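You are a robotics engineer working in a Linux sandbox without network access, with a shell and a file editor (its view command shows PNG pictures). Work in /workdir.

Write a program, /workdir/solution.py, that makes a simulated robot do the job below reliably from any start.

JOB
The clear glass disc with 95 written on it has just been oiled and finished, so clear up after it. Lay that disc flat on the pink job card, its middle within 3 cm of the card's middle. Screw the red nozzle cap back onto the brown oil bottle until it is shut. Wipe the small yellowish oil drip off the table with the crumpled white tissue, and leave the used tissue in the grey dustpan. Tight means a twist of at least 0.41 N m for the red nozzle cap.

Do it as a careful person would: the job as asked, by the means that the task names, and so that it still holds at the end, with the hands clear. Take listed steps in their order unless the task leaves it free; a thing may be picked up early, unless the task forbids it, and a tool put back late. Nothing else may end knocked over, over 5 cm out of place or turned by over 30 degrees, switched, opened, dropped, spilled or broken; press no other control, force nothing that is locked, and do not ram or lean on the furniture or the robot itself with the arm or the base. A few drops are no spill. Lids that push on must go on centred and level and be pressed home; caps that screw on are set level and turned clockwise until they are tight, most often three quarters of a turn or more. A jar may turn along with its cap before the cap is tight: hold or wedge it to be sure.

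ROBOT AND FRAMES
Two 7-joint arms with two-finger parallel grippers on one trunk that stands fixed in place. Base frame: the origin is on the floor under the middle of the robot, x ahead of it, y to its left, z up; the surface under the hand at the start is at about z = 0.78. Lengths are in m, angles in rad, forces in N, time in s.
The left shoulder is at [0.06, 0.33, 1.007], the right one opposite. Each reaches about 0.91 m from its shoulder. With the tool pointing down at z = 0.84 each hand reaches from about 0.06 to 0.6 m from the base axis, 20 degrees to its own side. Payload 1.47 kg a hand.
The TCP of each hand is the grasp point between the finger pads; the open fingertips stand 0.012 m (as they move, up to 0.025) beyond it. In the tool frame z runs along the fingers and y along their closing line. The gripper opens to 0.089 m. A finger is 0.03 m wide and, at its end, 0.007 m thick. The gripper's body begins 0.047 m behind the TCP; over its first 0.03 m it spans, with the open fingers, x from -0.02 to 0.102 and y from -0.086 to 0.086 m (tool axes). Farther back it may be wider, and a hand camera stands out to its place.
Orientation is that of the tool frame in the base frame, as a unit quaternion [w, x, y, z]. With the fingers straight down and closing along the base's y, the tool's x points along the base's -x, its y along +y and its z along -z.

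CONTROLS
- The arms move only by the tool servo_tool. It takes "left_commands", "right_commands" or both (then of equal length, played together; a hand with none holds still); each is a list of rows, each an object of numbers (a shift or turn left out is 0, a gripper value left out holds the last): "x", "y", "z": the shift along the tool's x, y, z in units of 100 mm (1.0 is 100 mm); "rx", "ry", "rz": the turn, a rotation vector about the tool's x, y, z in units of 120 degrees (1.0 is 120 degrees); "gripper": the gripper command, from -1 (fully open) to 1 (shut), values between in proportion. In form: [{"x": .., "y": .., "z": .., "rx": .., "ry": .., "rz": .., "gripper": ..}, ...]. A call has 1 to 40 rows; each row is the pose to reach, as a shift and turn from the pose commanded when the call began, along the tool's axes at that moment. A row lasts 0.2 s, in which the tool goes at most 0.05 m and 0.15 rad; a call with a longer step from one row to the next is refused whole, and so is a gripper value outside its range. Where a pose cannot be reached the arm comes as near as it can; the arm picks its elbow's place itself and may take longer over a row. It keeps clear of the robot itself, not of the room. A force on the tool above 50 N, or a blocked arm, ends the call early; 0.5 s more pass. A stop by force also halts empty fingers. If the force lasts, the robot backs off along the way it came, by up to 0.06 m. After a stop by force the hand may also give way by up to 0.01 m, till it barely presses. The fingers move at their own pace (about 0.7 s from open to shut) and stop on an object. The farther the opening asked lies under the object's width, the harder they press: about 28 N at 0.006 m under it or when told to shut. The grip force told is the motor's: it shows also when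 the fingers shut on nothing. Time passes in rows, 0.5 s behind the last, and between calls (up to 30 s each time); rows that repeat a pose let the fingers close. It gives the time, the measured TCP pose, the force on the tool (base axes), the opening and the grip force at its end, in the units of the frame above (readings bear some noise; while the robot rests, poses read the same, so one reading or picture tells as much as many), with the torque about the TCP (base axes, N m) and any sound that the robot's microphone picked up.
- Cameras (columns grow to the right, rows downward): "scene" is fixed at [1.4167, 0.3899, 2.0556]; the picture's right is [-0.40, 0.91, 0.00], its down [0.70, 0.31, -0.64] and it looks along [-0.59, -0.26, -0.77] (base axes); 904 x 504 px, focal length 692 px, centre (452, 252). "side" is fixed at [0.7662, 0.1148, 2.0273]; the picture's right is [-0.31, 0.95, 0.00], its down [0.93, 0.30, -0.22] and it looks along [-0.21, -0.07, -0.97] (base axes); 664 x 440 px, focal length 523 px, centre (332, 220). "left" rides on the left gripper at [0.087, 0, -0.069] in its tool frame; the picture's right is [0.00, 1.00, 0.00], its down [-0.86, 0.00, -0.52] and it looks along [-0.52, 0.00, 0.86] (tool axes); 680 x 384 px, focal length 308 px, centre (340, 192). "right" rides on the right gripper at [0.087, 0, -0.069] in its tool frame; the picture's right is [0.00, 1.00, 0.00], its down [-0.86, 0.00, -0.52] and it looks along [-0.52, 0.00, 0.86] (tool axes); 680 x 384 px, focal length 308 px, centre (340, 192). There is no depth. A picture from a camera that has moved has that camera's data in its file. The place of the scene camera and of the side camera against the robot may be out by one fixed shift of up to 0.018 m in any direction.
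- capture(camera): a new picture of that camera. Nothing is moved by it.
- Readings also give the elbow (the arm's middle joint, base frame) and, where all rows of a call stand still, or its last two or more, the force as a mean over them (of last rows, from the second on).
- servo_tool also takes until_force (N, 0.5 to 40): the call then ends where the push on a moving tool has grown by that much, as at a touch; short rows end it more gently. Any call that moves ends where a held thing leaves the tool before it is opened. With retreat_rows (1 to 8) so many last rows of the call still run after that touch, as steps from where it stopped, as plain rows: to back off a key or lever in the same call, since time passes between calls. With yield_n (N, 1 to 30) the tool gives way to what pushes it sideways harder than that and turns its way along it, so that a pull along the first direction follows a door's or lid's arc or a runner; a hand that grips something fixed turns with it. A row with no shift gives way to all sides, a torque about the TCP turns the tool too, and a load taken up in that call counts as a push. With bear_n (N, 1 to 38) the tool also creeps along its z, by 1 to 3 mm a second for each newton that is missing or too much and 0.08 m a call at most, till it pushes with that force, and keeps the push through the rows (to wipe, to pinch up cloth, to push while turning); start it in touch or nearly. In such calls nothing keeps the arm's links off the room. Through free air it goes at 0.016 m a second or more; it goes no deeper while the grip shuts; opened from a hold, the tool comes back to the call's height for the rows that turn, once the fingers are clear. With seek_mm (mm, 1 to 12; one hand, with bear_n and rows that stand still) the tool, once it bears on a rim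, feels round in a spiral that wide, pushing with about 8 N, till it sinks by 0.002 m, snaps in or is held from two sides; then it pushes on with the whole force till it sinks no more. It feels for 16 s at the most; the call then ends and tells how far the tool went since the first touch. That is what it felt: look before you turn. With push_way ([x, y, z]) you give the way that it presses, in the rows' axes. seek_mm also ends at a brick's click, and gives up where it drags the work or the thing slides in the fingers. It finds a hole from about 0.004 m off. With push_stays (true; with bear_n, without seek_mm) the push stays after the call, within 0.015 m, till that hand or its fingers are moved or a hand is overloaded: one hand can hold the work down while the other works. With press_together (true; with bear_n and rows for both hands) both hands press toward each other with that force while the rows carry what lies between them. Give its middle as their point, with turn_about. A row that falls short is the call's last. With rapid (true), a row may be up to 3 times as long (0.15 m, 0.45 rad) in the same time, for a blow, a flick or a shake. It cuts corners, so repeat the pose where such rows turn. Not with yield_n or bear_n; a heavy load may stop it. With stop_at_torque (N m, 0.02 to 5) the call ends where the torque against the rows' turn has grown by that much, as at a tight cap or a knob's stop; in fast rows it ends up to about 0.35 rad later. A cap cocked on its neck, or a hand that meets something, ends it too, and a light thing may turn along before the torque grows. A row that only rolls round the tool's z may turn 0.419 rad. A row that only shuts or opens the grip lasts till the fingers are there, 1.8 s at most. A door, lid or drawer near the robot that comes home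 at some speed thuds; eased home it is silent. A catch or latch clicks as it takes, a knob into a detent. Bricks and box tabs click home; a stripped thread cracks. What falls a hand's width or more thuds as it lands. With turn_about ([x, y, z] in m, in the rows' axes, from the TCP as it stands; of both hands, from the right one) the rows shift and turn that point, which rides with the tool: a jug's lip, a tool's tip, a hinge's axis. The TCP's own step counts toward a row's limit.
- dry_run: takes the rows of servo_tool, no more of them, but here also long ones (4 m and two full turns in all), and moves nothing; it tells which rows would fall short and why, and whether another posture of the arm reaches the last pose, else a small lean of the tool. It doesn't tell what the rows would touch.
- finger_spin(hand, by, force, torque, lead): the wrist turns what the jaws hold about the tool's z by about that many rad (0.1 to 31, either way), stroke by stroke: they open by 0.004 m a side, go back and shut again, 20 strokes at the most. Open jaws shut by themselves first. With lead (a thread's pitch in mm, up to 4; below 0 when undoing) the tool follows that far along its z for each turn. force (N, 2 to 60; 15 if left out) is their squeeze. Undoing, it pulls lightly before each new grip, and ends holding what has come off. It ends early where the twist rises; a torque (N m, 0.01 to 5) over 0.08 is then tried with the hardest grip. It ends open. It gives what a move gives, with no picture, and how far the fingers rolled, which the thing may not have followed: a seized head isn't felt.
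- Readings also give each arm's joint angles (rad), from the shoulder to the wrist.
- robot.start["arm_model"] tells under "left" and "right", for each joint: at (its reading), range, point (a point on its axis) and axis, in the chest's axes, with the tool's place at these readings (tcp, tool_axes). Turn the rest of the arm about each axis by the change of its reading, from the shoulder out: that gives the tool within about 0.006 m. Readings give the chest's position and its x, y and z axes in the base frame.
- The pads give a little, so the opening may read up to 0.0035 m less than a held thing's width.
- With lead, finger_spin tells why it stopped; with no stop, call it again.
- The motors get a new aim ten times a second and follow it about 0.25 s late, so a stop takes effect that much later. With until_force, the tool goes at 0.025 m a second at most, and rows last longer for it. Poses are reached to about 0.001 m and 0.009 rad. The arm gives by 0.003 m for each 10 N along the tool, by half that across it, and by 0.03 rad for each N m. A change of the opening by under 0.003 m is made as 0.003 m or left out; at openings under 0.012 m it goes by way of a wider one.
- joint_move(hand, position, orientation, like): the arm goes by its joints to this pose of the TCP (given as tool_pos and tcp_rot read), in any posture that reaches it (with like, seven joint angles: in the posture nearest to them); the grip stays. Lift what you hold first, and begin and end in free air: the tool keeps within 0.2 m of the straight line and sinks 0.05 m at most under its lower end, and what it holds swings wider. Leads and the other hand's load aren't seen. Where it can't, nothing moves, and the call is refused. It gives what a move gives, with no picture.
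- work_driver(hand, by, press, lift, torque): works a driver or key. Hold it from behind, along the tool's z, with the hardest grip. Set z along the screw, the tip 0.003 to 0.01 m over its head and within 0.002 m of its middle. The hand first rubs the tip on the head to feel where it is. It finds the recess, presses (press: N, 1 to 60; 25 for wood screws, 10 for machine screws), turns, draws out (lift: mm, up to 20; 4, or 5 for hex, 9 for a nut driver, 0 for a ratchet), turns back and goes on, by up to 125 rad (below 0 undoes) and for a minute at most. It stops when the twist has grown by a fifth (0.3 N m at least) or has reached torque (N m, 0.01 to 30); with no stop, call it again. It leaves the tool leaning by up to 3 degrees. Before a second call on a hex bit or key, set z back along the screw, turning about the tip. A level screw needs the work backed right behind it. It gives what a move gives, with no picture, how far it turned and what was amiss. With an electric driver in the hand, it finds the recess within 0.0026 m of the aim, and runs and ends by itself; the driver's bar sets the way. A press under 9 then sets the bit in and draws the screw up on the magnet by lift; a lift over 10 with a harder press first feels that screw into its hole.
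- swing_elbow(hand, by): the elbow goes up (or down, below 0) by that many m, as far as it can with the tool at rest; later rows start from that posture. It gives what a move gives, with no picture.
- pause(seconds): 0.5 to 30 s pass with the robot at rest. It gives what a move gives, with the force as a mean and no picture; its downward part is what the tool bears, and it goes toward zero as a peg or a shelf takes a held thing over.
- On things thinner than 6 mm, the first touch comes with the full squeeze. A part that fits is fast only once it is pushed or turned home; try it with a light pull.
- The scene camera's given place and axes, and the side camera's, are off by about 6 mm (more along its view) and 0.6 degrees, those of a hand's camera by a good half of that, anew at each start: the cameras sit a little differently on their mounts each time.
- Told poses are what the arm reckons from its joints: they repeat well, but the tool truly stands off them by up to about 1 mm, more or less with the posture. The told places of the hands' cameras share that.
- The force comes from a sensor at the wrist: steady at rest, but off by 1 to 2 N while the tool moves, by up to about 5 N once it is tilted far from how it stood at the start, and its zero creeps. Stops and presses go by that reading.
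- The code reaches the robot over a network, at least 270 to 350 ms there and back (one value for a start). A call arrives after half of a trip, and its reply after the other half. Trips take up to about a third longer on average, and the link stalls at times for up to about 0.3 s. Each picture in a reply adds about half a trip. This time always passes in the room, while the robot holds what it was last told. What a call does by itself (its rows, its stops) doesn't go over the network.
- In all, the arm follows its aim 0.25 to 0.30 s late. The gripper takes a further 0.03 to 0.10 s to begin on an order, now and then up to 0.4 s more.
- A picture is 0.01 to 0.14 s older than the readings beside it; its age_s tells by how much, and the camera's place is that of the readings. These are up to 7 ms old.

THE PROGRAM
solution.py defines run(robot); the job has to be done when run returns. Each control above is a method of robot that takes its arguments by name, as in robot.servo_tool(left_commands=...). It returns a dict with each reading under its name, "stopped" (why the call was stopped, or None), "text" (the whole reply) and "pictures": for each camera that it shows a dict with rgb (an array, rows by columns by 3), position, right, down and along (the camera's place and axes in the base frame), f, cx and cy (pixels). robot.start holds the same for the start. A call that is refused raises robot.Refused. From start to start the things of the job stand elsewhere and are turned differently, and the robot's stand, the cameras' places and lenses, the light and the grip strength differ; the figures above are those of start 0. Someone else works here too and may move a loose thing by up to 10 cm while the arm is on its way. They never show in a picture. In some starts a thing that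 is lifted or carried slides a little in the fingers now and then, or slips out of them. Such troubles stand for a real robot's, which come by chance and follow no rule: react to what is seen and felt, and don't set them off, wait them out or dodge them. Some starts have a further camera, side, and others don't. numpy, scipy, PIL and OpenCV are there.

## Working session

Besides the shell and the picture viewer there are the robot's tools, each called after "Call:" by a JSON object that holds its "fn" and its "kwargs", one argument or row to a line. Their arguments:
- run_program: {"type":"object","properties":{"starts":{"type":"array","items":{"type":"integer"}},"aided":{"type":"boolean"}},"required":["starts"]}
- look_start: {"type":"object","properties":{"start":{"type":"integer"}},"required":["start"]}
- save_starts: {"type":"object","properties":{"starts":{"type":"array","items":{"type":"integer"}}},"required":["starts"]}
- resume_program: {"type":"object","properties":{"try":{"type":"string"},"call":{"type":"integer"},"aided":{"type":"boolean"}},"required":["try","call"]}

Start 0 reads:
t: 0.0
left_tool_pos: [0.3483, 0.1782, 1.1097]
left_tcp_rot: [0.001, 0.001, 1.0, 0.001]
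left_wrist_force: [0.0, 0.0, 0.0]
left_torque: [0.0, 0.0, 0.0]
left_grip_width: 0.0887
left_gripper_force: 0.1
left_joint angles: [0.913, -0.534, -0.302, 2.098, -0.155, 1.557, -2.491]
left_elbow: [0.008, 0.4228, 1.285]
right_tool_pos: [0.3516, -0.1708, 1.102]
right_tcp_rot: [0.001, -0.004, 1.0, -0.001]
right_wrist_force: [0.0, 0.0, 0.0]
right_torque: [0.0, 0.0, 0.0]
right_grip_width: 0.0887
right_gripper_force: 0.1
right_joint angles: [1.107, -0.552, -0.431, 2.105, -0.223, 1.546, -2.409]
right_elbow: [0.0291, -0.441, 1.282]
chest position: [-0.0, 0.0001, 1.0069]
chest axes: [[1.0, 0.0, 0.0], [0.0, 1.0, 0.0], [0.0, 0.0, 1.0]]
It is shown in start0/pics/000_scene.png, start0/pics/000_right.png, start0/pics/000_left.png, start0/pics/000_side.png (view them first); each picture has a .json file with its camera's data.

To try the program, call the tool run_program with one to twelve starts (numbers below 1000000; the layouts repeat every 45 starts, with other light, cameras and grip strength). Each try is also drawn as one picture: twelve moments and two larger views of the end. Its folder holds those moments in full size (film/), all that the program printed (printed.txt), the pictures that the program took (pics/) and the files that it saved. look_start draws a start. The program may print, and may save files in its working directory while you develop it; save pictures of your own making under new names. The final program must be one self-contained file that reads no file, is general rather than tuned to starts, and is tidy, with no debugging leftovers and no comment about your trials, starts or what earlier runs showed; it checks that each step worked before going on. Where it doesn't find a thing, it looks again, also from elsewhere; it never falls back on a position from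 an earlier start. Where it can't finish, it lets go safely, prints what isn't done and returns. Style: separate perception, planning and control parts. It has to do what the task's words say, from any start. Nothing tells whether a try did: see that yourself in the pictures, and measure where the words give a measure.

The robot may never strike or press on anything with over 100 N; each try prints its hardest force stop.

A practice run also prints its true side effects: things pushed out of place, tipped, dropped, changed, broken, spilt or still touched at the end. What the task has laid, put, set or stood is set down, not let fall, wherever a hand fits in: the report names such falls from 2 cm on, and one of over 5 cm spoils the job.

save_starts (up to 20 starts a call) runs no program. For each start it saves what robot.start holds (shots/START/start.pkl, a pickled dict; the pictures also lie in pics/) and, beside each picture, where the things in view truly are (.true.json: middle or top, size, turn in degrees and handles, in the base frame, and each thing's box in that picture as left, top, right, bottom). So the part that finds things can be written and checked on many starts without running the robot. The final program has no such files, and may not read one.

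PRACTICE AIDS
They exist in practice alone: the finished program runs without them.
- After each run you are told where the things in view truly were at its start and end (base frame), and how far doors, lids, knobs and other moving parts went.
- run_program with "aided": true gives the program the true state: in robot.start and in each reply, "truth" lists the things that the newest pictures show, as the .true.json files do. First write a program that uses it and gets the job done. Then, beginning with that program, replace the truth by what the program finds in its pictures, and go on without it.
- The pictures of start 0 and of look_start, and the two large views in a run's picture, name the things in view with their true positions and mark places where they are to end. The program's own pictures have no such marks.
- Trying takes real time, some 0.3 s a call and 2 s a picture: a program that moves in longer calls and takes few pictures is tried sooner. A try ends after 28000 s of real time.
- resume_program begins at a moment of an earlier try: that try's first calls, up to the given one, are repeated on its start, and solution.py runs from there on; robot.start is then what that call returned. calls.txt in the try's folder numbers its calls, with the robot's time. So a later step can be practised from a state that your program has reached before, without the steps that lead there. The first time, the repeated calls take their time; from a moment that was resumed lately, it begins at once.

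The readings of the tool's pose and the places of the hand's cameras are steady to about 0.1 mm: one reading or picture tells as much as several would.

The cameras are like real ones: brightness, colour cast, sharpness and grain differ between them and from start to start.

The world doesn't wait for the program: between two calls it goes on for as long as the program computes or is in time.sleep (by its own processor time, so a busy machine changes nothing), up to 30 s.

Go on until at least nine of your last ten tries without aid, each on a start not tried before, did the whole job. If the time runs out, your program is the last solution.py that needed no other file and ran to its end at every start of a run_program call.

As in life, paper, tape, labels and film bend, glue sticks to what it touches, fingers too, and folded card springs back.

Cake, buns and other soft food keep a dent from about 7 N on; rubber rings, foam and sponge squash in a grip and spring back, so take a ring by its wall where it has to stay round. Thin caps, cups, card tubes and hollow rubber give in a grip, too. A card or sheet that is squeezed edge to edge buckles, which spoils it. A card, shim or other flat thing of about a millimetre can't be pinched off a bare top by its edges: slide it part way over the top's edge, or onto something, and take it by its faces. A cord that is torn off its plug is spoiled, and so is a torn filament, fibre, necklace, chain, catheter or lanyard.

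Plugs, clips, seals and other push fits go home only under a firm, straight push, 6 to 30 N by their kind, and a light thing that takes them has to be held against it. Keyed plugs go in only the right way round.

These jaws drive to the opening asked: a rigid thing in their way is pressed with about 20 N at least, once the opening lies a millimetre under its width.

```bash
cd /workdir; ls -laR . | head -50; cat start0/pics/*.json; nproc; free -g; python3 -c "import cv2, scipy, numpy; print(cv2.__version__, scipy.__version__, numpy.__version__)"; pip list 2>/dev/null
```

```text
.:
total 16
drwxr-xr-x  4 agent agent 4096 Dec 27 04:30 .
drwxr-xr-x 22 root  root  4096 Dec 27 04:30 ..
drwxr-xr-x  2 agent agent 4096 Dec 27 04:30 pics
drwxr-xr-x  3 agent agent 4096 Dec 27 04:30 start0

./pics:
total 8
drwxr-xr-x 2 agent agent 4096 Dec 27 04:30 .
drwxr-xr-x 4 agent agent 4096 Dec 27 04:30 ..

./start0:
total 12
drwxr-xr-x 3 agent agent 4096 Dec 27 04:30 .
drwxr-xr-x 4 agent agent 4096 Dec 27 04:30 ..
drwxr-xr-x 2 agent agent 4096 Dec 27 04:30 pics

./start0/pics:
total 2004
drwxr-xr-x 2 agent agent   4096 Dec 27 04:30 .
drwxr-xr-x 3 agent agent   4096 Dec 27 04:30 ..
-rw-r--r-- 1 agent agent    194 Jan  1  1970 000_left.json
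-rw-r--r-- 1 agent agent 446729 Jan  1  1970 000_left.png
-rw-r--r-- 1 agent agent    197 Jan  1  1970 000_right.json
-rw-r--r-- 1 agent agent 337080 Jan  1  1970 000_right.png
-rw-r--r-- 1 agent agent    198 Jan  1  1970 000_scene.json
-rw-r--r-- 1 agent agent 772365 Jan  1  1970 000_scene.png
-rw-r--r-- 1 agent agent    198 Jan  1  1970 000_side.json
-rw-r--r-- 1 agent agent 459674 Jan  1  1970 000_side.png
{"position": [0.263, 0.1787, 1.1792], "right": [0.0001, 1.0, 0.0002], "down": [0.8556, -0.0002, 0.5177], "along": [0.5177, 0.0002, -0.8556], "f": 308.5, "cx": 340.0, "cy": 192.0, "age_s": 0.109}{"position": [0.2643, -0.1708, 1.1703], "right": [-0.0074, 1.0, -0.0041], "down": [0.8553, 0.0084, 0.5181], "along": [0.5181, 0.0004, -0.8553], "f": 308.5, "cx": 340.0, "cy": 192.0, "age_s": 0.129}{"position": [1.4167, 0.3899, 2.0556], "right": [-0.4046, 0.9145, 0.0], "down": [0.7022, 0.3106, -0.6406], "along": [-0.5858, -0.2592, -0.7679], "f": 692.4, "cx": 452.0, "cy": 252.0, "age_s": 0.118}{"position": [0.7662, 0.1148, 2.0273], "right": [-0.3107, 0.9505, 0.0], "down": [0.9264, 0.3028, -0.2236], "along": [-0.2125, -0.0695, -0.9747], "f": 523.1, "cx": 332.0, "cy": 220.0, "age_s": 0.131}2
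               total        used        free      shared  buff/cache   available
Mem:               3           0           3           0           0           3
Swap:              0           0           0
4.12.0 1.16.1 2.3.5
```

View /workdir/start0/pics/000_scene.png

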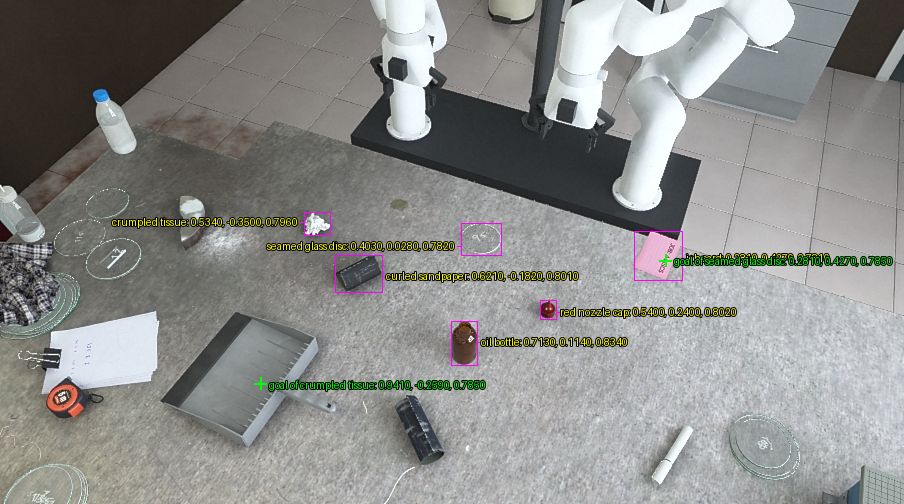

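View /workdir/start0/pics/000_side.png

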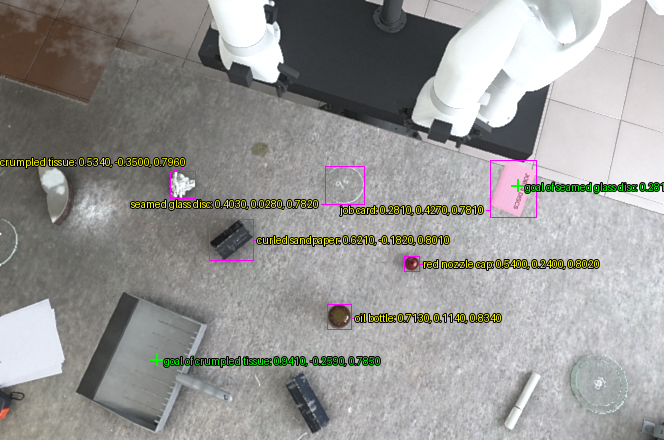

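View /workdir/start0/pics/000_left.png

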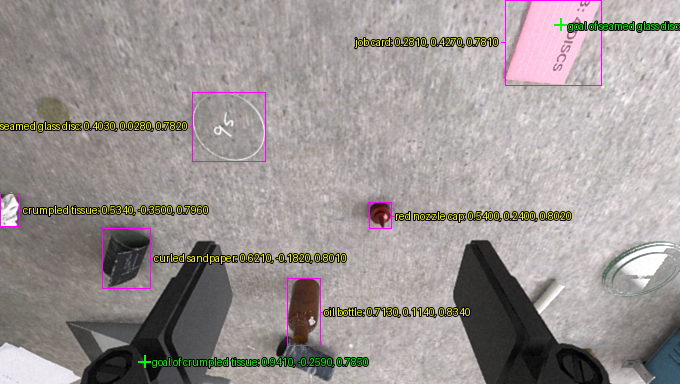

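View /workdir/start0/pics/000_right.png

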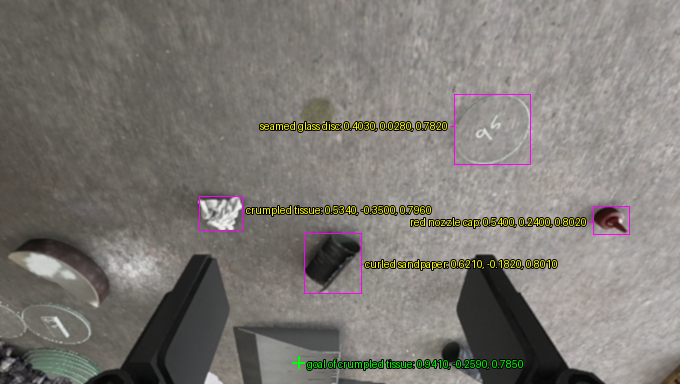

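Call:
{"fn": "save_starts", "kwargs": {
  "starts": [0,1,2,3,4,5,6,7,8,9,10,11,12,13,14,15,16,17,18,19]
}}

```text
shots/0: start.pkl, pics/000_scene.true.json, pics/000_right.true.json, pics/000_left.true.json, pics/000_side.true.json
shots/1: start.pkl, pics/000_scene.true.json, pics/000_right.true.json, pics/000_left.true.json, pics/000_side.true.json
shots/2: start.pkl, pics/000_scene.true.json, pics/000_right.true.json, pics/000_left.true.json, pics/000_side.true.json
shots/3: start.pkl, pics/000_scene.true.json, pics/000_right.true.json, pics/000_left.true.json, pics/000_side.true.json
shots/4: start.pkl, pics/000_scene.true.json, pics/000_right.true.json, pics/000_left.true.json, pics/000_side.true.json
shots/5: start.pkl, pics/000_scene.true.json, pics/000_right.true.json, pics/000_left.true.json, pics/000_side.true.json
shots/6: start.pkl, pics/000_scene.true.json, pics/000_right.true.json, pics/000_left.true.json, pics/000_side.true.json
shots/7: start.pkl, pics/000_scene.true.json, pics/000_right.true.json, pics/000_left.true.json, pics/000_side.true.json
shots/8: start.pkl, pics/000_scene.true.json, pics/000_right.true.json, pics/000_left.true.json, pics/000_side.true.json
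shots/9: start.pkl, pics/000_scene.true.json, pics/000_right.true.json, pics/000_left.true.json, pics/000_side.true.json
shots/10: start.pkl, pics/000_scene.true.json, pics/000_right.true.json, pics/000_left.true.json, pics/000_side.true.json
shots/11: start.pkl, pics/000_scene.true.json, pics/000_right.true.json, pics/000_left.true.json, pics/000_side.true.json
shots/12: start.pkl, pics/000_scene.true.json, pics/000_right.true.json, pics/000_left.true.json, pics/000_side.true.json
shots/13: start.pkl, pics/000_scene.true.json, pics/000_right.true.json, pics/000_left.true.json, pics/000_side.true.json
shots/14: start.pkl, pics/000_scene.true.json, pics/000_right.true.json, pics/000_left.true.json, pics/000_side.true.json
shots/15: start.pkl, pics/000_scene.true.json, pics/000_right.true.json, pics/000_left.true.json, pics/000_side.true.json
shots/16: start.pkl, pics/000_scene.true.json, pics/000_right.true.json, pics/000_left.true.json, pics/000_side.true.json
shots/17: start.pkl, pics/000_scene.true.json, pics/000_right.true.json, pics/000_left.true.json, pics/000_side.true.json
shots/18: start.pkl, pics/000_scene.true.json, pics/000_right.true.json, pics/000_left.true.json, pics/000_side.true.json
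shots/19: start.pkl, pics/000_scene.true.json, pics/000_right.true.json, pics/000_left.true.json, pics/000_side.true.json
```

```bash
cd /workdir; ls shots/0 shots/0/pics; cat shots/0/pics/000_scene.true.json; echo; python3 -c "
import pickle
d=pickle.load(open('shots/0/start.pkl','rb'))
for k,v in d.items():
    if k=='pictures':
        for c,p in v.items(): print(c,{a:(b.shape if a=='rgb' else b) for a,b in p.items()})
    else: print(k,repr(v))
"
```

```text
shots/0:
pics
start.pkl

shots/0/pics:
000_left.json
000_left.png
000_left.true.json
000_right.json
000_right.png
000_right.true.json
000_scene.json
000_scene.png
000_scene.true.json
000_side.json
000_side.png
000_side.true.json
{"time_s": 0.0, "things": [{"name": "seamed glass disc", "centre": [0.403, 0.028, 0.782], "size": [0.095, 0.095, 0.005], "yaw": 143.0, "tilt": 0, "foot_top_z": [0.78, 0.785], "box": [461, 223, 501, 255]}, {"name": "job card", "centre": [0.281, 0.427, 0.781], "size": [0.127, 0.076, 0.002], "yaw": -5.0, "tilt": 0, "foot_top_z": [0.78, 0.782], "box": [634, 231, 682, 280]}, {"name": "oil bottle", "centre": [0.713, 0.114, 0.834], "size": [0.051, 0.051, 0.108], "yaw": -70.0, "tilt": 0, "foot_top_z": [0.78, 0.888], "box": [451, 321, 477, 365]}, {"name": "crumpled tissue", "centre": [0.534, -0.35, 0.796], "corners": [[0.558, -0.336, 0.791], [0.505, -0.325, 0.78], [0.504, -0.373, 0.799], [0.556, -0.37, 0.78]], "top_z": 0.812, "own_corners": [[0.505, -0.325, 0.78], [0.511, -0.379, 0.792], [0.556, -0.37, 0.78], [0.56, -0.34, 0.79]], "lies_open": 0.26, "box": [304, 212, 330, 235]}, {"name": "dustpan", "top": [0.941, -0.259, 0.785], "size": [0.143, 0.202], "yaw": -93.0}, {"name": "red nozzle cap", "centre": [0.54, 0.24, 0.802], "size": [0.033, 0.033, 0.044], "yaw": -90.0, "tilt": 0, "foot_top_z": [0.78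, 0.824], "box": [540, 300, 556, 319]}, {"name": "curled sandpaper", "centre": [0.621, -0.182, 0.801], "corners": [[0.672, -0.185, 0.791], [0.597, -0.138, 0.791], [0.567, -0.185, 0.796], [0.643, -0.231, 0.796]], "top_z": 0.83, "own_corners": [[0.658, -0.207, 0.83], [0.583, -0.16, 0.83], [0.592, -0.144, 0.81], [0.668, -0.19, 0.809]], "lies_open": 0.36, "box": [335, 255, 382, 292]}]}
stopped None
text 't: 0.0\nleft_tool_pos: [0.3483, 0.1782, 1.1097]\nleft_tcp_rot: [0.001, 0.001, 1.0, 0.001]\nleft_wrist_force: [0.0, 0.0, 0.0]\nleft_torque: [0.0, 0.0, 0.0]\nleft_grip_width: 0.0887\nleft_gripper_force: 0.1\nleft_joint angles: [0.913, -0.534, -0.302, 2.098, -0.155, 1.557, -2.491]\nleft_elbow: [0.008, 0.4228, 1.285]\nright_tool_pos: [0.3516, -0.1708, 1.102]\nright_tcp_rot: [0.001, -0.004, 1.0, -0.001]\nright_wrist_force: [0.0, 0.0, 0.0]\nright_torque: [0.0, 0.0, 0.0]\nright_grip_width: 0.0887\nright_gripper_force: 0.1\nright_joint angles: [1.107, -0.552, -0.431, 2.105, -0.223, 1.546, -2.409]\nright_elbow: [0.0291, -0.441, 1.282]\nchest position: [-0.0, 0.0001, 1.0069]\nchest axes: [[1.0, 0.0, 0.0], [0.0, 1.0, 0.0], [0.0, 0.0, 1.0]]'
t 0.0
left_tool_pos [0.3483, 0.1782, 1.1097]
left_tcp_rot [0.001, 0.001, 1.0, 0.001]
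left_wrist_force [0.0, 0.0, 0.0]
left_torque [0.0, 0.0, 0.0]
left_grip_width 0.0887
left_gripper_force 0.1
left_joint angles [0.913, -0.534, -0.302, 2.098, -0.155, 1.557, -2.491]
left_elbow [0.008, 0.4228, 1.285]
right_tool_pos [0.3516, -0.1708, 1.102]
right_tcp_rot [0.001, -0.004, 1.0, -0.001]
right_wrist_force [0.0, 0.0, 0.0]
right_torque [0.0, 0.0, 0.0]
right_grip_width 0.0887
right_gripper_force 0.1
right_joint angles [1.107, -0.552, -0.431, 2.105, -0.223, 1.546, -2.409]
right_elbow [0.0291, -0.441, 1.282]
chest position [-0.0, 0.0001, 1.0069]
chest axes [[1.0, 0.0, 0.0], [0.0, 1.0, 0.0], [0.0, 0.0, 1.0]]
scene {'position': array([1.4167, 0.3899, 2.0556]), 'right': array([-0.4046,  0.9145,  0.    ]), 'down': array([ 0.7022,  0.3106, -0.6406]), 'along': array([-0.5858, -0.2592, -0.7679]), 'f': 692.4, 'cx': 452.0, 'cy': 252.0, 'age_s': 0.118, 'rgb': (504, 904, 3)}
right {'position': array([ 0.2643, -0.1708,  1.1703]), 'right': array([-0.0074,  1.    , -0.0041]), 'down': array([0.8553, 0.0084, 0.5181]), 'along': array([ 5.181e-01,  4.000e-04, -8.553e-01]), 'f': 308.5, 'cx': 340.0, 'cy': 192.0, 'age_s': 0.129, 'rgb': (384, 680, 3)}
left {'position': array([0.263 , 0.1787, 1.1792]), 'right': array([1.e-04, 1.e+00, 2.e-04]), 'down': array([ 8.556e-01, -2.000e-04,  5.177e-01]), 'along': array([ 5.177e-01,  2.000e-04, -8.556e-01]), 'f': 308.5, 'cx': 340.0, 'cy': 192.0, 'age_s': 0.109, 'rgb': (384, 680, 3)}
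side {'position': array([0.7662, 0.1148, 2.0273]), 'right': array([-0.3107,  0.9505,  0.    ]), 'down': array([ 0.9264,  0.3028, -0.2236]), 'along': array([-0.2125, -0.0695, -0.9747]), 'f': 523.1, 'cx': 332.0, 'cy': 220.0, 'age_s': 0.131, 'rgb': (440, 664, 3)}
arm_model {'left': {'at': [0.91298, -0.53355, -0.30229, 2.09841, -0.15446, 1.55701, -2.49006], 'range': [[-3.05433, 3.05433], [-2.02458, 2.05949], [-3.05433, 3.05433], [-0.05236, 3.15905], [-3.05433, 3.05433], [-1.65806, 3.10669], [-3.05433, 3.05433]], 'point': [[0.06, 0.33, 0.0], [0.06, 0.33, 0.0], [-0.0311, 0.4479, 0.2523], [0.0076, 0.4233, 0.2778], [0.2876, 0.2239, 0.3496], [0.2876, 0.2239, 0.3496], [0.3481, 0.178, 0.2526]], 'axis': [[0.0, 0.0, -1.0], [0.7914, 0.6113, 0.0], [0.3109, -0.4025, -0.861], [0.5989, 0.7864, -0.1514], [-0.7942, 0.6075, 0.0139], [0.6076, 0.7943, 0.0025], [-0.0014, -0.0021, 1.0]], 'slides': [False, False, False, False, False, False, False], 'tcp': [0.3484, 0.1783, 0.1028], 'tool_axes': [[-1.0, 0.0014, -0.0014], [0.0014, 1.0, 0.0021], [0.0014, 0.0021, -1.0]]}, 'right': {'at': [1.10671, -0.55152, -0.43127, 2.10539, -0.22375, 1.54636, -2.40943], 'range': [[-3.05433, 3.05433], [-2.02458, 2.05949], [-3.05433, 3.05433], [-0.05236, 3.15905], [-3.05433, 3.05433], [-1.65806, 3.10669], [-3.05433, 3.05433]], 'point': [[0.06, -0.33, 0.0], [0.06, -0.33, 0.0], [-0.0087, -0.4673, 0.2495], [0.0291, -0.4408, 0.2745], [0.295, -0.2216, 0.3418], [0.295, -0.2216, 0.3418], [0.3514, -0.1706, 0.2448]], 'axis': [[0.0, 0.0, 1.0], [-0.8942, 0.4476, 0.0], [-0.2346, -0.4686, 0.8517], [-0.653, 0.725, 0.2191], [0.7392, 0.6731, -0.0244], [-0.6733, 0.7393, -0.0029], [0.0019, -0.0021, -1.0]], 'slides': [False, False, False, False, False, False, False], 'tcp': [0.3517, -0.1709, 0.095], 'tool_axes': [[-1.0, -0.0065, -0.0019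], [-0.0065, 1.0, -0.0021], [0.0019, -0.0021, -1.0]]}}
```

Call:
{"fn": "save_starts", "kwargs": {
  "starts": [20,21,22,23,24,25,26,27,28,29,30,31,32,33,34,35,36,37,38,39]
}}

```text
shots/20: start.pkl, pics/000_scene.true.json, pics/000_right.true.json, pics/000_left.true.json, pics/000_side.true.json
shots/21: start.pkl, pics/000_scene.true.json, pics/000_right.true.json, pics/000_left.true.json, pics/000_side.true.json
shots/22: start.pkl, pics/000_scene.true.json, pics/000_right.true.json, pics/000_left.true.json, pics/000_side.true.json
shots/23: start.pkl, pics/000_scene.true.json, pics/000_right.true.json, pics/000_left.true.json, pics/000_side.true.json
shots/24: start.pkl, pics/000_scene.true.json, pics/000_right.true.json, pics/000_left.true.json, pics/000_side.true.json
shots/25: start.pkl, pics/000_scene.true.json, pics/000_right.true.json, pics/000_left.true.json, pics/000_side.true.json
shots/26: start.pkl, pics/000_scene.true.json, pics/000_right.true.json, pics/000_left.true.json, pics/000_side.true.json
shots/27: start.pkl, pics/000_scene.true.json, pics/000_right.true.json, pics/000_left.true.json, pics/000_side.true.json
shots/28: start.pkl, pics/000_scene.true.json, pics/000_right.true.json, pics/000_left.true.json, pics/000_side.true.json
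shots/29: start.pkl, pics/000_scene.true.json, pics/000_right.true.json, pics/000_left.true.json, pics/000_side.true.json
shots/30: start.pkl, pics/000_scene.true.json, pics/000_right.true.json, pics/000_left.true.json, pics/000_side.true.json
shots/31: start.pkl, pics/000_scene.true.json, pics/000_right.true.json, pics/000_left.true.json, pics/000_side.true.json
shots/32: start.pkl, pics/000_scene.true.json, pics/000_right.true.json, pics/000_left.true.json, pics/000_side.true.json
shots/33: start.pkl, pics/000_scene.true.json, pics/000_right.true.json, pics/000_left.true.json, pics/000_side.true.json
shots/34: start.pkl, pics/000_scene.true.json, pics/000_right.true.json, pics/000_left.true.json, pics/000_side.true.json
shots/35: start.pkl, pics/000_scene.true.json, pics/000_right.true.json, pics/000_left.true.json, pics/000_side.true.json
shots/36: start.pkl, pics/000_scene.true.json, pics/000_right.true.json, pics/000_left.true.json, pics/000_side.true.json
shots/37: start.pkl, pics/000_scene.true.json, pics/000_right.true.json, pics/000_left.true.json, pics/000_side.true.json
shots/38: start.pkl, pics/000_scene.true.json, pics/000_right.true.json, pics/000_left.true.json, pics/000_side.true.json
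shots/39: start.pkl, pics/000_scene.true.json, pics/000_right.true.json, pics/000_left.true.json, pics/000_side.true.json
```

Call:
{"fn": "save_starts", "kwargs": {
  "starts": [40,41,42,43,44,45,46,47,48,49,50,51,52,53,54,55,56,57,58,59]
}}

```text
shots/40: start.pkl, pics/000_scene.true.json, pics/000_right.true.json, pics/000_left.true.json, pics/000_side.true.json
shots/41: start.pkl, pics/000_scene.true.json, pics/000_right.true.json, pics/000_left.true.json, pics/000_side.true.json
shots/42: start.pkl, pics/000_scene.true.json, pics/000_right.true.json, pics/000_left.true.json, pics/000_side.true.json
shots/43: start.pkl, pics/000_scene.true.json, pics/000_right.true.json, pics/000_left.true.json, pics/000_side.true.json
shots/44: start.pkl, pics/000_scene.true.json, pics/000_right.true.json, pics/000_left.true.json, pics/000_side.true.json
shots/45: start.pkl, pics/000_scene.true.json, pics/000_right.true.json, pics/000_left.true.json, pics/000_side.true.json
shots/46: start.pkl, pics/000_scene.true.json, pics/000_right.true.json, pics/000_left.true.json, pics/000_side.true.json
shots/47: start.pkl, pics/000_scene.true.json, pics/000_right.true.json, pics/000_left.true.json, pics/000_side.true.json
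shots/48: start.pkl, pics/000_scene.true.json, pics/000_right.true.json, pics/000_left.true.json, pics/000_side.true.json
shots/49: start.pkl, pics/000_scene.true.json, pics/000_right.true.json, pics/000_left.true.json, pics/000_side.true.json
shots/50: start.pkl, pics/000_scene.true.json, pics/000_right.true.json, pics/000_left.true.json, pics/000_side.true.json
shots/51: start.pkl, pics/000_scene.true.json, pics/000_right.true.json, pics/000_left.true.json, pics/000_side.true.json
shots/52: start.pkl, pics/000_scene.true.json, pics/000_right.true.json, pics/000_left.true.json, pics/000_side.true.json
shots/53: start.pkl, pics/000_scene.true.json, pics/000_right.true.json, pics/000_left.true.json, pics/000_side.true.json
shots/54: start.pkl, pics/000_scene.true.json, pics/000_right.true.json, pics/000_left.true.json, pics/000_side.true.json
shots/55: start.pkl, pics/000_scene.true.json, pics/000_right.true.json, pics/000_left.true.json, pics/000_side.true.json
shots/56: start.pkl, pics/000_scene.true.json, pics/000_right.true.json, pics/000_left.true.json, pics/000_side.true.json
shots/57: start.pkl, pics/000_scene.true.json, pics/000_right.true.json, pics/000_left.true.json, pics/000_side.true.json
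shots/58: start.pkl, pics/000_scene.true.json, pics/000_right.true.json, pics/000_left.true.json, pics/000_side.true.json
shots/59: start.pkl, pics/000_scene.true.json, pics/000_right.true.json, pics/000_left.true.json, pics/000_side.true.json
```

```bash
cd /workdir; mkdir -p dev; cat > dev/common.py <<'E'
import pickle, json, glob, os, numpy as np
def load(s):
    d=pickle.load(open(f'/workdir/shots/{s}/start.pkl','rb'))
    T={}
    for f in glob.glob(f'/workdir/shots/{s}/pics/*.true.json'):
        for t in json.load(open(f))['things']:
            T.setdefault(t['name'],t)
    return d,T
E
cd dev; python3 -c "
from common import *
for s in range(60):
    d,T=load(s)
    def p(n):
        t=T.get(n)
        if t is None: return 'None'
        c=t.get('centre',t.get('top'))
        return '%5.2f %5.2f %.3f'%tuple(c)
    print(s,'|',p('seamed glass disc'),T['seamed glass disc']['size'],'|',p('job card'),'|',p('oil bottle'),'|',p('red nozzle cap'),'|',p('crumpled tissue'),'|',p('dustpan'),T.get('dustpan',{}).get('yaw'),'|',p('curled sandpaper'), len(T), 'side' in d['pictures'])
print()
for s in range(0,60,4):
    d,T=load(s)
    print(s,d['left_tool_pos'],d['right_tool_pos'],d['chest position'],d['pictures']['scene']['position'],d['pictures']['scene']['f'],d['pictures']['left']['f'],d['pictures']['scene']['rgb'].shape,T['oil bottle']['size'],T['red nozzle cap']['size'],T['job card']['size'],d['arm_model']['left']['point'][0])
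"
```

```text
0 |  0.40  0.03 0.782 [0.095, 0.095, 0.005] |  0.28  0.43 0.781 |  0.71  0.11 0.834 |  0.54  0.24 0.802 |  0.53 -0.35 0.796 |  0.94 -0.26 0.785 -93.0 |  0.62 -0.18 0.801 7 True
1 |  0.39  0.24 0.782 [0.095, 0.095, 0.005] |  0.23  0.30 0.781 |  0.39  0.06 0.834 |  0.49  0.29 0.802 |  0.48 -0.30 0.796 |  0.87 -0.09 0.786 53.0 |  0.57 -0.13 0.801 7 True
2 |  0.33  0.15 0.782 [0.095, 0.095, 0.005] |  0.31  0.44 0.781 |  0.72  0.29 0.834 |  0.54  0.34 0.802 |  0.53 -0.25 0.796 |  0.91 -0.15 0.785 172.0 |  0.62 -0.08 0.801 7 True
3 |  0.39  0.28 0.782 [0.095, 0.095, 0.005] |  0.41  0.46 0.781 |  0.46  0.12 0.834 |  0.49  0.29 0.802 |  0.48 -0.30 0.796 |  0.86 -0.10 0.786 15.0 |  0.57 -0.13 0.801 8 True
4 |  0.30  0.15 0.782 [0.095, 0.095, 0.005] |  0.24  0.44 0.781 |  0.59  0.05 0.834 |  0.49  0.24 0.802 |  0.48 -0.35 0.796 |  0.94 -0.23 0.785 -8.0 |  0.57 -0.18 0.801 7 True
5 |  0.33  0.06 0.782 [0.095, 0.095, 0.005] |  0.36  0.45 0.781 |  0.59  0.06 0.834 |  0.49  0.24 0.802 |  0.48 -0.35 0.796 |  0.89 -0.20 0.785 -57.0 |  0.57 -0.18 0.801 7 True
6 |  0.36 -0.05 0.782 [0.095, 0.095, 0.005] |  0.24  0.23 0.781 |  0.49  0.06 0.834 |  0.49  0.24 0.802 |  0.48 -0.35 0.796 |  0.89 -0.15 0.786 162.0 |  0.57 -0.18 0.801 7 True
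7 |  0.37 -0.02 0.782 [0.095, 0.095, 0.005] |  0.30  0.21 0.781 |  0.51  0.07 0.834 |  0.49  0.29 0.802 |  0.48 -0.30 0.796 |  0.90 -0.19 0.785 -164.0 |  0.57 -0.13 0.801 7 True
8 |  0.36  0.06 0.782 [0.095, 0.095, 0.005] |  0.34  0.20 0.781 |  0.73  0.19 0.834 |  0.54  0.29 0.802 |  0.53 -0.30 0.796 |  0.87 -0.12 0.785 -154.0 |  0.62 -0.13 0.801 7 True
9 |  0.25  0.10 0.782 [0.095, 0.095, 0.005] |  0.34  0.29 0.781 |  0.49  0.18 0.834 |  0.49  0.29 0.802 |  0.48 -0.30 0.796 |  0.91 -0.12 0.785 118.0 |  0.57 -0.13 0.801 7 True
10 |  0.32  0.01 0.782 [0.095, 0.095, 0.005] |  0.35  0.20 0.781 |  0.55 -0.04 0.834 |  0.49  0.24 0.802 |  0.48 -0.35 0.796 |  0.84 -0.22 0.785 149.0 |  0.57 -0.18 0.801 7 True
11 |  0.27  0.06 0.782 [0.095, 0.095, 0.005] |  0.31  0.36 0.781 |  0.56  0.07 0.834 |  0.49  0.24 0.802 |  0.48 -0.35 0.796 |  0.82 -0.20 0.785 -141.0 |  0.57 -0.18 0.801 7 True
12 |  0.30  0.15 0.782 [0.095, 0.095, 0.005] |  0.39  0.41 0.781 |  0.72  0.13 0.834 |  0.49  0.29 0.802 |  0.48 -0.30 0.796 |  0.87 -0.18 0.785 -72.0 |  0.57 -0.13 0.801 7 True
13 |  0.42 -0.10 0.782 [0.095, 0.095, 0.005] |  0.38  0.30 0.781 |  0.63  0.18 0.834 |  0.49  0.24 0.802 |  0.48 -0.35 0.796 |  0.77 -0.14 0.786 87.0 |  0.57 -0.18 0.801 7 True
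14 |  0.40 -0.05 0.782 [0.095, 0.095, 0.005] |  0.36  0.34 0.781 |  0.51  0.17 0.834 |  0.54  0.24 0.802 |  0.53 -0.35 0.796 |  0.83 -0.17 0.785 95.0 |  0.62 -0.18 0.801 7 True
15 |  0.30  0.30 0.782 [0.095, 0.095, 0.005] |  0.23  0.45 0.781 |  0.60  0.02 0.834 |  0.49  0.29 0.802 |  0.48 -0.30 0.796 |  0.95 -0.25 0.785 7.0 |  0.57 -0.13 0.801 7 True
16 |  0.41  0.06 0.782 [0.095, 0.095, 0.005] |  0.33  0.34 0.781 |  0.55  0.24 0.834 |  0.49  0.34 0.802 |  0.48 -0.25 0.796 |  0.83 -0.17 0.785 -113.0 |  0.57 -0.08 0.801 7 True
17 |  0.35  0.01 0.782 [0.095, 0.095, 0.005] |  0.36  0.21 0.781 |  0.60  0.31 0.834 |  0.54  0.24 0.802 |  0.53 -0.35 0.796 |  0.95 -0.21 0.785 180.0 |  0.62 -0.18 0.801 7 True
18 |  0.31  0.14 0.782 [0.095, 0.095, 0.005] |  0.39  0.53 0.781 |  0.59  0.19 0.834 |  0.49  0.34 0.802 |  0.48 -0.25 0.796 |  0.94 -0.11 0.785 42.0 |  0.57 -0.08 0.801 7 True
19 |  0.41  0.20 0.782 [0.095, 0.095, 0.005] |  0.27  0.55 0.781 |  0.69  0.18 0.834 |  0.49  0.34 0.802 |  0.48 -0.25 0.796 |  0.83 -0.16 0.785 -120.0 |  0.57 -0.08 0.801 7 True
20 |  0.33 -0.07 0.782 [0.095, 0.095, 0.005] |  0.24  0.28 0.781 |  0.69 -0.07 0.834 |  0.49  0.19 0.802 |  0.48 -0.40 0.796 |  0.94 -0.19 0.785 155.0 |  0.57 -0.23 0.801 7 True
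21 |  0.35 -0.01 0.782 [0.095, 0.095, 0.005] |  0.29  0.19 0.781 |  0.47  0.01 0.834 |  0.49  0.24 0.802 |  0.48 -0.35 0.796 |  0.88 -0.24 0.785 177.0 |  0.57 -0.18 0.801 7 True
22 |  0.39  0.33 0.782 [0.095, 0.095, 0.005] |  0.43  0.12 0.781 |  0.49 -0.03 0.834 |  0.49  0.29 0.802 |  0.48 -0.30 0.796 |  0.85 -0.22 0.785 -84.0 |  0.57 -0.13 0.801 7 True
23 |  0.38 -0.03 0.782 [0.095, 0.095, 0.005] |  0.33  0.30 0.781 |  0.44  0.12 0.834 |  0.49  0.24 0.802 |  0.48 -0.35 0.796 |  0.82 -0.20 0.785 70.0 |  0.57 -0.18 0.801 7 True
24 |  0.28 -0.01 0.782 [0.095, 0.095, 0.005] |  0.23  0.41 0.781 |  0.62  0.19 0.834 |  0.49  0.29 0.802 |  0.48 -0.30 0.796 |  0.86 -0.25 0.785 -6.0 |  0.57 -0.13 0.801 7 True
25 |  0.29  0.06 0.782 [0.095, 0.095, 0.005] |  0.26  0.33 0.781 |  0.65  0.19 0.834 |  0.49  0.29 0.802 |  0.48 -0.30 0.796 |  0.98 -0.14 0.785 94.0 |  0.57 -0.13 0.801 7 True
26 |  0.25 -0.03 0.782 [0.095, 0.095, 0.005] |  0.36  0.40 0.781 |  0.36  0.03 0.834 |  0.49  0.29 0.802 |  0.48 -0.30 0.796 |  0.88 -0.18 0.785 -67.0 |  0.57 -0.13 0.801 7 True
27 |  0.35  0.06 0.782 [0.095, 0.095, 0.005] |  0.25  0.33 0.781 |  0.53  0.07 0.834 |  0.49  0.24 0.802 |  0.48 -0.35 0.796 |  0.76 -0.17 0.785 91.0 |  0.57 -0.18 0.801 7 True
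28 |  0.33  0.02 0.782 [0.095, 0.095, 0.005] |  0.38  0.25 0.781 |  0.61  0.04 0.834 |  0.49  0.29 0.802 |  0.48 -0.30 0.796 |  0.95 -0.21 0.785 -104.0 |  0.57 -0.13 0.801 7 True
29 |  0.23  0.12 0.782 [0.095, 0.095, 0.005] |  0.27  0.50 0.781 |  0.41 -0.08 0.834 |  0.49  0.29 0.802 |  0.48 -0.30 0.796 |  0.84 -0.13 0.785 109.0 |  0.57 -0.13 0.801 7 True
30 |  0.25  0.17 0.782 [0.095, 0.095, 0.005] |  0.32  0.41 0.781 |  0.61  0.07 0.834 |  0.49  0.29 0.802 |  0.48 -0.30 0.796 |  0.92 -0.13 0.785 104.0 |  0.57 -0.13 0.801 7 True
31 |  0.38 -0.03 0.782 [0.095, 0.095, 0.005] |  0.23  0.37 0.781 |  0.67  0.04 0.834 |  0.49  0.19 0.802 |  0.48 -0.40 0.796 |  0.88 -0.28 0.785 5.0 |  0.57 -0.23 0.801 7 True
32 |  0.31  0.06 0.782 [0.095, 0.095, 0.005] |  0.21  0.28 0.781 |  0.60  0.21 0.834 |  0.49  0.29 0.802 |  0.48 -0.30 0.796 |  0.78 -0.07 0.786 104.0 |  0.57 -0.13 0.801 7 True
33 |  0.34  0.07 0.782 [0.095, 0.095, 0.005] |  0.24  0.49 0.781 |  0.60  0.36 0.834 |  0.49  0.29 0.802 |  0.48 -0.30 0.796 |  0.91 -0.16 0.785 -90.0 |  0.57 -0.13 0.801 7 True
34 |  0.42  0.26 0.782 [0.095, 0.095, 0.005] |  0.29  0.35 0.781 |  0.67  0.34 0.834 |  0.54  0.34 0.802 |  0.53 -0.25 0.796 |  0.93 -0.11 0.785 -172.0 |  0.62 -0.08 0.801 7 True
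35 |  0.24  0.19 0.782 [0.095, 0.095, 0.005] |  0.34  0.44 0.781 |  0.37  0.27 0.834 |  0.49  0.29 0.802 |  0.48 -0.30 0.796 |  0.86 -0.17 0.785 145.0 |  0.57 -0.13 0.801 7 True
36 |  0.29  0.04 0.782 [0.095, 0.095, 0.005] |  0.28  0.40 0.781 |  0.52  0.42 0.834 |  0.49  0.34 0.802 |  0.48 -0.25 0.796 |  0.80 -0.17 0.785 176.0 |  0.57 -0.08 0.801 7 True
37 |  0.24  0.09 0.782 [0.095, 0.095, 0.005] |  0.40  0.34 0.781 |  0.72  0.13 0.834 |  0.49  0.24 0.802 |  0.48 -0.35 0.796 |  0.93 -0.18 0.785 17.0 |  0.57 -0.18 0.801 7 True
38 |  0.37 -0.06 0.782 [0.095, 0.095, 0.005] |  0.35  0.41 0.781 |  0.66  0.21 0.834 |  0.54  0.24 0.802 |  0.53 -0.35 0.796 |  0.99 -0.23 0.785 -110.0 |  0.62 -0.18 0.801 7 True
39 |  0.34  0.22 0.782 [0.095, 0.095, 0.005] |  0.35  0.46 0.781 |  0.69  0.24 0.834 |  0.49  0.34 0.802 |  0.48 -0.25 0.796 |  0.87 -0.15 0.785 -128.0 |  0.57 -0.08 0.801 7 True
40 |  0.36  0.02 0.782 [0.095, 0.095, 0.005] |  0.35  0.18 0.781 |  0.54  0.13 0.834 |  0.49  0.29 0.802 |  0.48 -0.30 0.796 |  0.89 -0.12 0.785 -2.0 |  0.57 -0.13 0.801 7 True
41 |  0.35 -0.02 0.782 [0.095, 0.095, 0.005] |  0.37  0.18 0.781 |  0.39  0.28 0.834 |  0.49  0.24 0.802 |  0.48 -0.35 0.796 |  0.96 -0.20 0.785 -76.0 |  0.57 -0.18 0.801 7 True
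42 |  0.34 -0.02 0.782 [0.095, 0.095, 0.005] |  0.26  0.13 0.781 |  0.57  0.17 0.834 |  0.49  0.29 0.802 |  0.48 -0.30 0.796 |  0.88 -0.17 0.785 -172.0 |  0.57 -0.13 0.801 7 True
43 |  0.37  0.09 0.782 [0.095, 0.095, 0.005] |  0.35  0.33 0.781 |  0.63  0.24 0.834 |  0.54  0.29 0.802 |  0.53 -0.30 0.796 |  0.89 -0.17 0.785 -72.0 |  0.62 -0.13 0.801 7 True
44 |  0.27  0.10 0.782 [0.095, 0.095, 0.005] |  0.26  0.34 0.781 |  0.56  0.12 0.834 |  0.49  0.29 0.802 |  0.48 -0.30 0.796 |  0.94 -0.16 0.785 -70.0 |  0.57 -0.13 0.801 7 True
45 |  0.40  0.03 0.782 [0.095, 0.095, 0.005] |  0.28  0.43 0.781 |  0.71  0.11 0.834 |  0.54  0.24 0.802 |  0.53 -0.35 0.796 |  0.94 -0.26 0.785 -93.0 |  0.62 -0.18 0.801 7 True
46 |  0.39  0.24 0.782 [0.095, 0.095, 0.005] |  0.23  0.30 0.781 |  0.39  0.06 0.834 |  0.49  0.29 0.802 |  0.48 -0.30 0.796 |  0.87 -0.09 0.786 53.0 |  0.57 -0.13 0.801 7 True
47 |  0.33  0.15 0.782 [0.095, 0.095, 0.005] |  0.31  0.44 0.781 |  0.72  0.29 0.834 |  0.54  0.34 0.802 |  0.53 -0.25 0.796 |  0.91 -0.15 0.785 172.0 |  0.62 -0.08 0.801 7 True
48 |  0.39  0.28 0.782 [0.095, 0.095, 0.005] |  0.41  0.46 0.781 |  0.46  0.12 0.834 |  0.49  0.29 0.802 |  0.48 -0.30 0.796 |  0.86 -0.10 0.786 15.0 |  0.57 -0.13 0.801 7 True
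49 |  0.30  0.15 0.782 [0.095, 0.095, 0.005] |  0.24  0.44 0.781 |  0.59  0.05 0.834 |  0.49  0.24 0.802 |  0.48 -0.35 0.796 |  0.94 -0.24 0.785 -8.0 |  0.57 -0.18 0.801 7 True
50 |  0.33  0.06 0.782 [0.095, 0.095, 0.005] |  0.36  0.45 0.781 |  0.59  0.06 0.834 |  0.49  0.24 0.802 |  0.48 -0.35 0.796 |  0.89 -0.20 0.785 -57.0 |  0.57 -0.18 0.801 7 True
51 |  0.36 -0.05 0.782 [0.095, 0.095, 0.005] |  0.24  0.23 0.781 |  0.49  0.06 0.834 |  0.49  0.24 0.802 |  0.48 -0.35 0.796 |  0.89 -0.15 0.786 162.0 |  0.57 -0.18 0.801 7 True
52 |  0.37 -0.02 0.782 [0.095, 0.095, 0.005] |  0.30  0.21 0.781 |  0.51  0.07 0.834 |  0.49  0.29 0.802 |  0.48 -0.30 0.796 |  0.90 -0.19 0.785 -164.0 |  0.57 -0.13 0.801 7 True
53 |  0.36  0.06 0.782 [0.095, 0.095, 0.005] |  0.34  0.20 0.781 |  0.73  0.19 0.834 |  0.54  0.29 0.802 |  0.53 -0.30 0.796 |  0.87 -0.12 0.785 -154.0 |  0.62 -0.13 0.801 7 True
54 |  0.25  0.10 0.782 [0.095, 0.095, 0.005] |  0.34  0.29 0.781 |  0.49  0.18 0.834 |  0.49  0.29 0.802 |  0.48 -0.30 0.796 |  0.91 -0.12 0.785 118.0 |  0.57 -0.13 0.801 7 True
55 |  0.32  0.01 0.782 [0.095, 0.095, 0.005] |  0.35  0.20 0.781 |  0.55 -0.04 0.834 |  0.49  0.24 0.802 |  0.48 -0.35 0.796 |  0.84 -0.22 0.785 149.0 |  0.57 -0.18 0.801 7 True
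56 |  0.27  0.06 0.782 [0.095, 0.095, 0.005] |  0.31  0.36 0.781 |  0.56  0.07 0.834 |  0.49  0.24 0.802 |  0.48 -0.35 0.796 |  0.82 -0.20 0.785 -141.0 |  0.57 -0.18 0.801 7 True
57 |  0.30  0.15 0.782 [0.095, 0.095, 0.005] |  0.39  0.41 0.781 |  0.72  0.13 0.834 |  0.49  0.29 0.802 |  0.48 -0.30 0.796 |  0.87 -0.18 0.785 -72.0 |  0.57 -0.13 0.801 7 True
58 |  0.42 -0.10 0.782 [0.095, 0.095, 0.005] |  0.38  0.30 0.781 |  0.63  0.18 0.834 |  0.49  0.24 0.802 |  0.48 -0.35 0.796 |  0.77 -0.14 0.786 88.0 |  0.57 -0.18 0.801 7 True
59 |  0.40 -0.05 0.782 [0.095, 0.095, 0.005] |  0.36  0.34 0.781 |  0.51  0.17 0.834 |  0.54  0.24 0.802 |  0.53 -0.35 0.796 |  0.83 -0.17 0.785 95.0 |  0.62 -0.18 0.801 7 True

0 [0.3483, 0.1782, 1.1097] [0.3516, -0.1708, 1.102] [-0.0, 0.0001, 1.0069] [1.4167 0.3899 2.0556] 692.4 308.5 (504, 904, 3) [0.051, 0.051, 0.108] [0.033, 0.033, 0.044] [0.127, 0.076, 0.002] [0.06, 0.33, 0.0]
4 [0.4132, 0.2087, 1.0639] [0.353, -0.1683, 1.1063] [-0.0001, -0.0, 1.0069] [0.699  0.8183 1.7465] 656.2 308.5 (504, 904, 3) [0.051, 0.051, 0.108] [0.033, 0.033, 0.044] [0.127, 0.076, 0.002] [0.06, 0.33, 0.0]
8 [0.414, 0.2068, 1.0595] [0.4346, -0.16, 1.0599] [-0.0001, -0.0002, 1.0068] [ 1.1217 -0.6218  1.9493] 606.4 308.5 (504, 904, 3) [0.051, 0.051, 0.108] [0.033, 0.033, 0.044] [0.127, 0.076, 0.002] [0.06, 0.33, 0.0]
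12 [0.3554, 0.1645, 1.1159] [0.3631, -0.147, 1.0963] [-0.0, -0.0001, 1.007] [ 0.6671 -0.6377  1.7   ] 516.0 308.5 (504, 904, 3) [0.051, 0.051, 0.108] [0.033, 0.033, 0.044] [0.127, 0.076, 0.002] [0.06, 0.33, 0.0]
16 [0.3964, 0.238, 1.0811] [0.4394, -0.1445, 1.0236] [0.0, 0.0001, 1.007] [ 0.9505 -0.5448  1.6315] 425.0 308.5 (504, 904, 3) [0.051, 0.051, 0.108] [0.033, 0.033, 0.044] [0.127, 0.076, 0.002] [0.06, 0.33, 0.0]
20 [0.4467, 0.1196, 1.0435] [0.343, -0.1887, 1.1051] [0.0001, -0.0001, 1.007] [1.5292 0.2032 1.923 ] 692.4 308.5 (504, 904, 3) [0.051, 0.051, 0.108] [0.033, 0.033, 0.044] [0.127, 0.076, 0.002] [0.06, 0.33, 0.0]
24 [0.4197, 0.195, 1.0471] [0.3787, -0.0995, 1.101] [-0.0001, -0.0, 1.007] [ 1.1908 -0.5353  1.5033] 480.3 308.5 (504, 904, 3) [0.051, 0.051, 0.108] [0.033, 0.033, 0.044] [0.127, 0.076, 0.002] [0.06, 0.33, 0.0]
28 [0.4345, 0.1578, 1.0303] [0.4161, -0.2024, 1.0258] [0.0, 0.0, 1.0069] [1.3707 0.222  1.5826] 648.1 308.5 (504, 904, 3) [0.051, 0.051, 0.108] [0.033, 0.033, 0.044] [0.127, 0.076, 0.002] [0.06, 0.33, 0.0]
32 [0.3875, 0.2536, 1.1024] [0.3861, -0.068, 1.0634] [0.0001, 0.0001, 1.0068] [ 1.0886 -0.3201  1.5661] 446.5 308.5 (504, 904, 3) [0.051, 0.051, 0.108] [0.033, 0.033, 0.044] [0.127, 0.076, 0.002] [0.06, 0.33, 0.0]
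36 [0.4758, 0.3652, 1.0443] [0.3849, -0.0753, 1.0979] [-0.0001, 0.0001, 1.007] [ 0.9496 -0.3921  1.6975] 428.5 308.5 (504, 904, 3) [0.051, 0.051, 0.108] [0.033, 0.033, 0.044] [0.127, 0.076, 0.002] [0.06, 0.33, 0.0]
40 [0.3597, 0.1551, 1.0966] [0.3758, -0.1108, 1.118] [-0.0, 0.0, 1.0069] [0.6986 0.7261 1.5226] 692.4 308.5 (504, 904, 3) [0.051, 0.051, 0.108] [0.033, 0.033, 0.044] [0.127, 0.076, 0.002] [0.06, 0.33, 0.0]
44 [0.4159, 0.2037, 1.0464] [0.3827, -0.0824, 1.114] [0.0001, 0.0001, 1.007] [1.5494 0.313  1.8877] 692.4 308.5 (504, 904, 3) [0.051, 0.051, 0.108] [0.033, 0.033, 0.044] [0.127, 0.076, 0.002] [0.06, 0.33, 0.0]
48 [0.4019, 0.2292, 1.0644] [0.3865, -0.0615, 1.0581] [-0.0001, -0.0001, 1.0072] [1.297  0.6208 1.9187] 692.4 308.5 (504, 904, 3) [0.051, 0.051, 0.108] [0.033, 0.033, 0.044] [0.127, 0.076, 0.002] [0.06, 0.33, 0.0]
52 [0.4151, 0.2044, 1.0924] [0.4199, -0.1953, 1.0857] [-0.0001, 0.0, 1.0071] [ 0.7421 -0.8379  1.494 ] 617.2 308.5 (504, 904, 3) [0.051, 0.051, 0.108] [0.033, 0.033, 0.044] [0.127, 0.076, 0.002] [0.06, 0.33, 0.0]
56 [0.3441, 0.1877, 1.1173] [0.3737, -0.1177, 1.092] [0.0003, -0.0001, 1.007] [1.2835 0.0736 1.6143] 573.9 308.5 (504, 904, 3) [0.051, 0.051, 0.108] [0.033, 0.033, 0.044] [0.127, 0.076, 0.002] [0.06, 0.33, 0.0]
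```

```bash
cd /workdir/dev; cat > mont.py <<'E'
from common import *
import cv2,sys
def montage(ims,cols,path,scale=1.0):
    ims=[cv2.resize(i,None,fx=scale,fy=scale,interpolation=cv2.INTER_AREA if scale<1 else cv2.INTER_CUBIC) for i in ims]
    h=max(i.shape[0] for i in ims);w=max(i.shape[1] for i in ims)
    rows=(len(ims)+cols-1)//cols
    M=np.zeros((rows*h,cols*w,3),np.uint8)
    for k,i in enumerate(ims):
        M[(k//cols)*h:(k//cols)*h+i.shape[0],(k%cols)*w:(k%cols)*w+i.shape[1]]=i
    cv2.imwrite(path,M[:,:,::-1])
if __name__=='__main__':
    cam=sys.argv[1]; ss=[int(x) for x in sys.argv[4:]]
    ims=[]
    for s in ss:
        d,T=load(s); im=d['pictures'][cam]['rgb'].copy()
        cv2.putText(im,str(s),(5,25),0,0.8,(255,0,0),2); ims.append(im)
    montage(ims,int(sys.argv[2]),'/workdir/dev/m.png',float(sys.argv[3]))
E
python3 mont.py scene 2 1 1 3 4 8 12 16; python3 -c "
from common import *
d,T=load(3); print(T.keys())
for k,v in T.items(): print(v)"
```

```text
dict_keys(['seamed glass disc', 'job card', 'oil bottle', 'crumpled tissue', 'dustpan', 'red nozzle cap', 'curled sandpaper', 'paint marker'])
{'name': 'seamed glass disc', 'centre': [0.385, 0.275, 0.782], 'size': [0.095, 0.095, 0.005], 'yaw': -21.0, 'tilt': 0, 'foot_top_z': [0.78, 0.785], 'box': [370, 312, 404, 346]}
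{'name': 'job card', 'centre': [0.409, 0.462, 0.781], 'size': [0.127, 0.076, 0.002], 'yaw': -54.0, 'tilt': 0, 'foot_top_z': [0.78, 0.782], 'box': [376, 371, 426, 415]}
{'name': 'oil bottle', 'centre': [0.464, 0.119, 0.834], 'size': [0.051, 0.051, 0.108], 'yaw': 72.0, 'tilt': 0, 'foot_top_z': [0.78, 0.888], 'box': [335, 276, 354, 296]}
{'name': 'crumpled tissue', 'centre': [0.484, -0.3, 0.796], 'corners': [[0.508, -0.286, 0.791], [0.455, -0.275, 0.78], [0.454, -0.323, 0.799], [0.506, -0.32, 0.78]], 'top_z': 0.812, 'own_corners': [[0.455, -0.275, 0.78], [0.461, -0.329, 0.792], [0.506, -0.32, 0.78], [0.51, -0.29, 0.79]], 'lies_open': 0.26, 'box': [285, 141, 297, 158]}
{'name': 'dustpan', 'top': [0.864, -0.098, 0.786], 'size': [0.143, 0.202], 'yaw': 15.0}
{'name': 'red nozzle cap', 'centre': [0.49, 0.29, 0.802], 'size': [0.033, 0.033, 0.044], 'yaw': -90.0, 'tilt': 0, 'foot_top_z': [0.78, 0.824], 'box': [348, 339, 360, 352]}
{'name': 'curled sandpaper', 'centre': [0.571, -0.132, 0.801], 'corners': [[0.622, -0.135, 0.791], [0.547, -0.088, 0.791], [0.517, -0.135, 0.796], [0.593, -0.181, 0.796]], 'top_z': 0.83, 'own_corners': [[0.608, -0.157, 0.83], [0.533, -0.11, 0.83], [0.542, -0.094, 0.81], [0.618, -0.14, 0.809]], 'lies_open': 0.36, 'box': [266, 199, 301, 225]}
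{'name': 'paint marker', 'centre': [0.71, 0.61, 0.789], 'size': [0.135, 0.02, 0.018], 'yaw': -15.0, 'tilt': 0, 'foot_top_z': [0.78, 0.798]}
```

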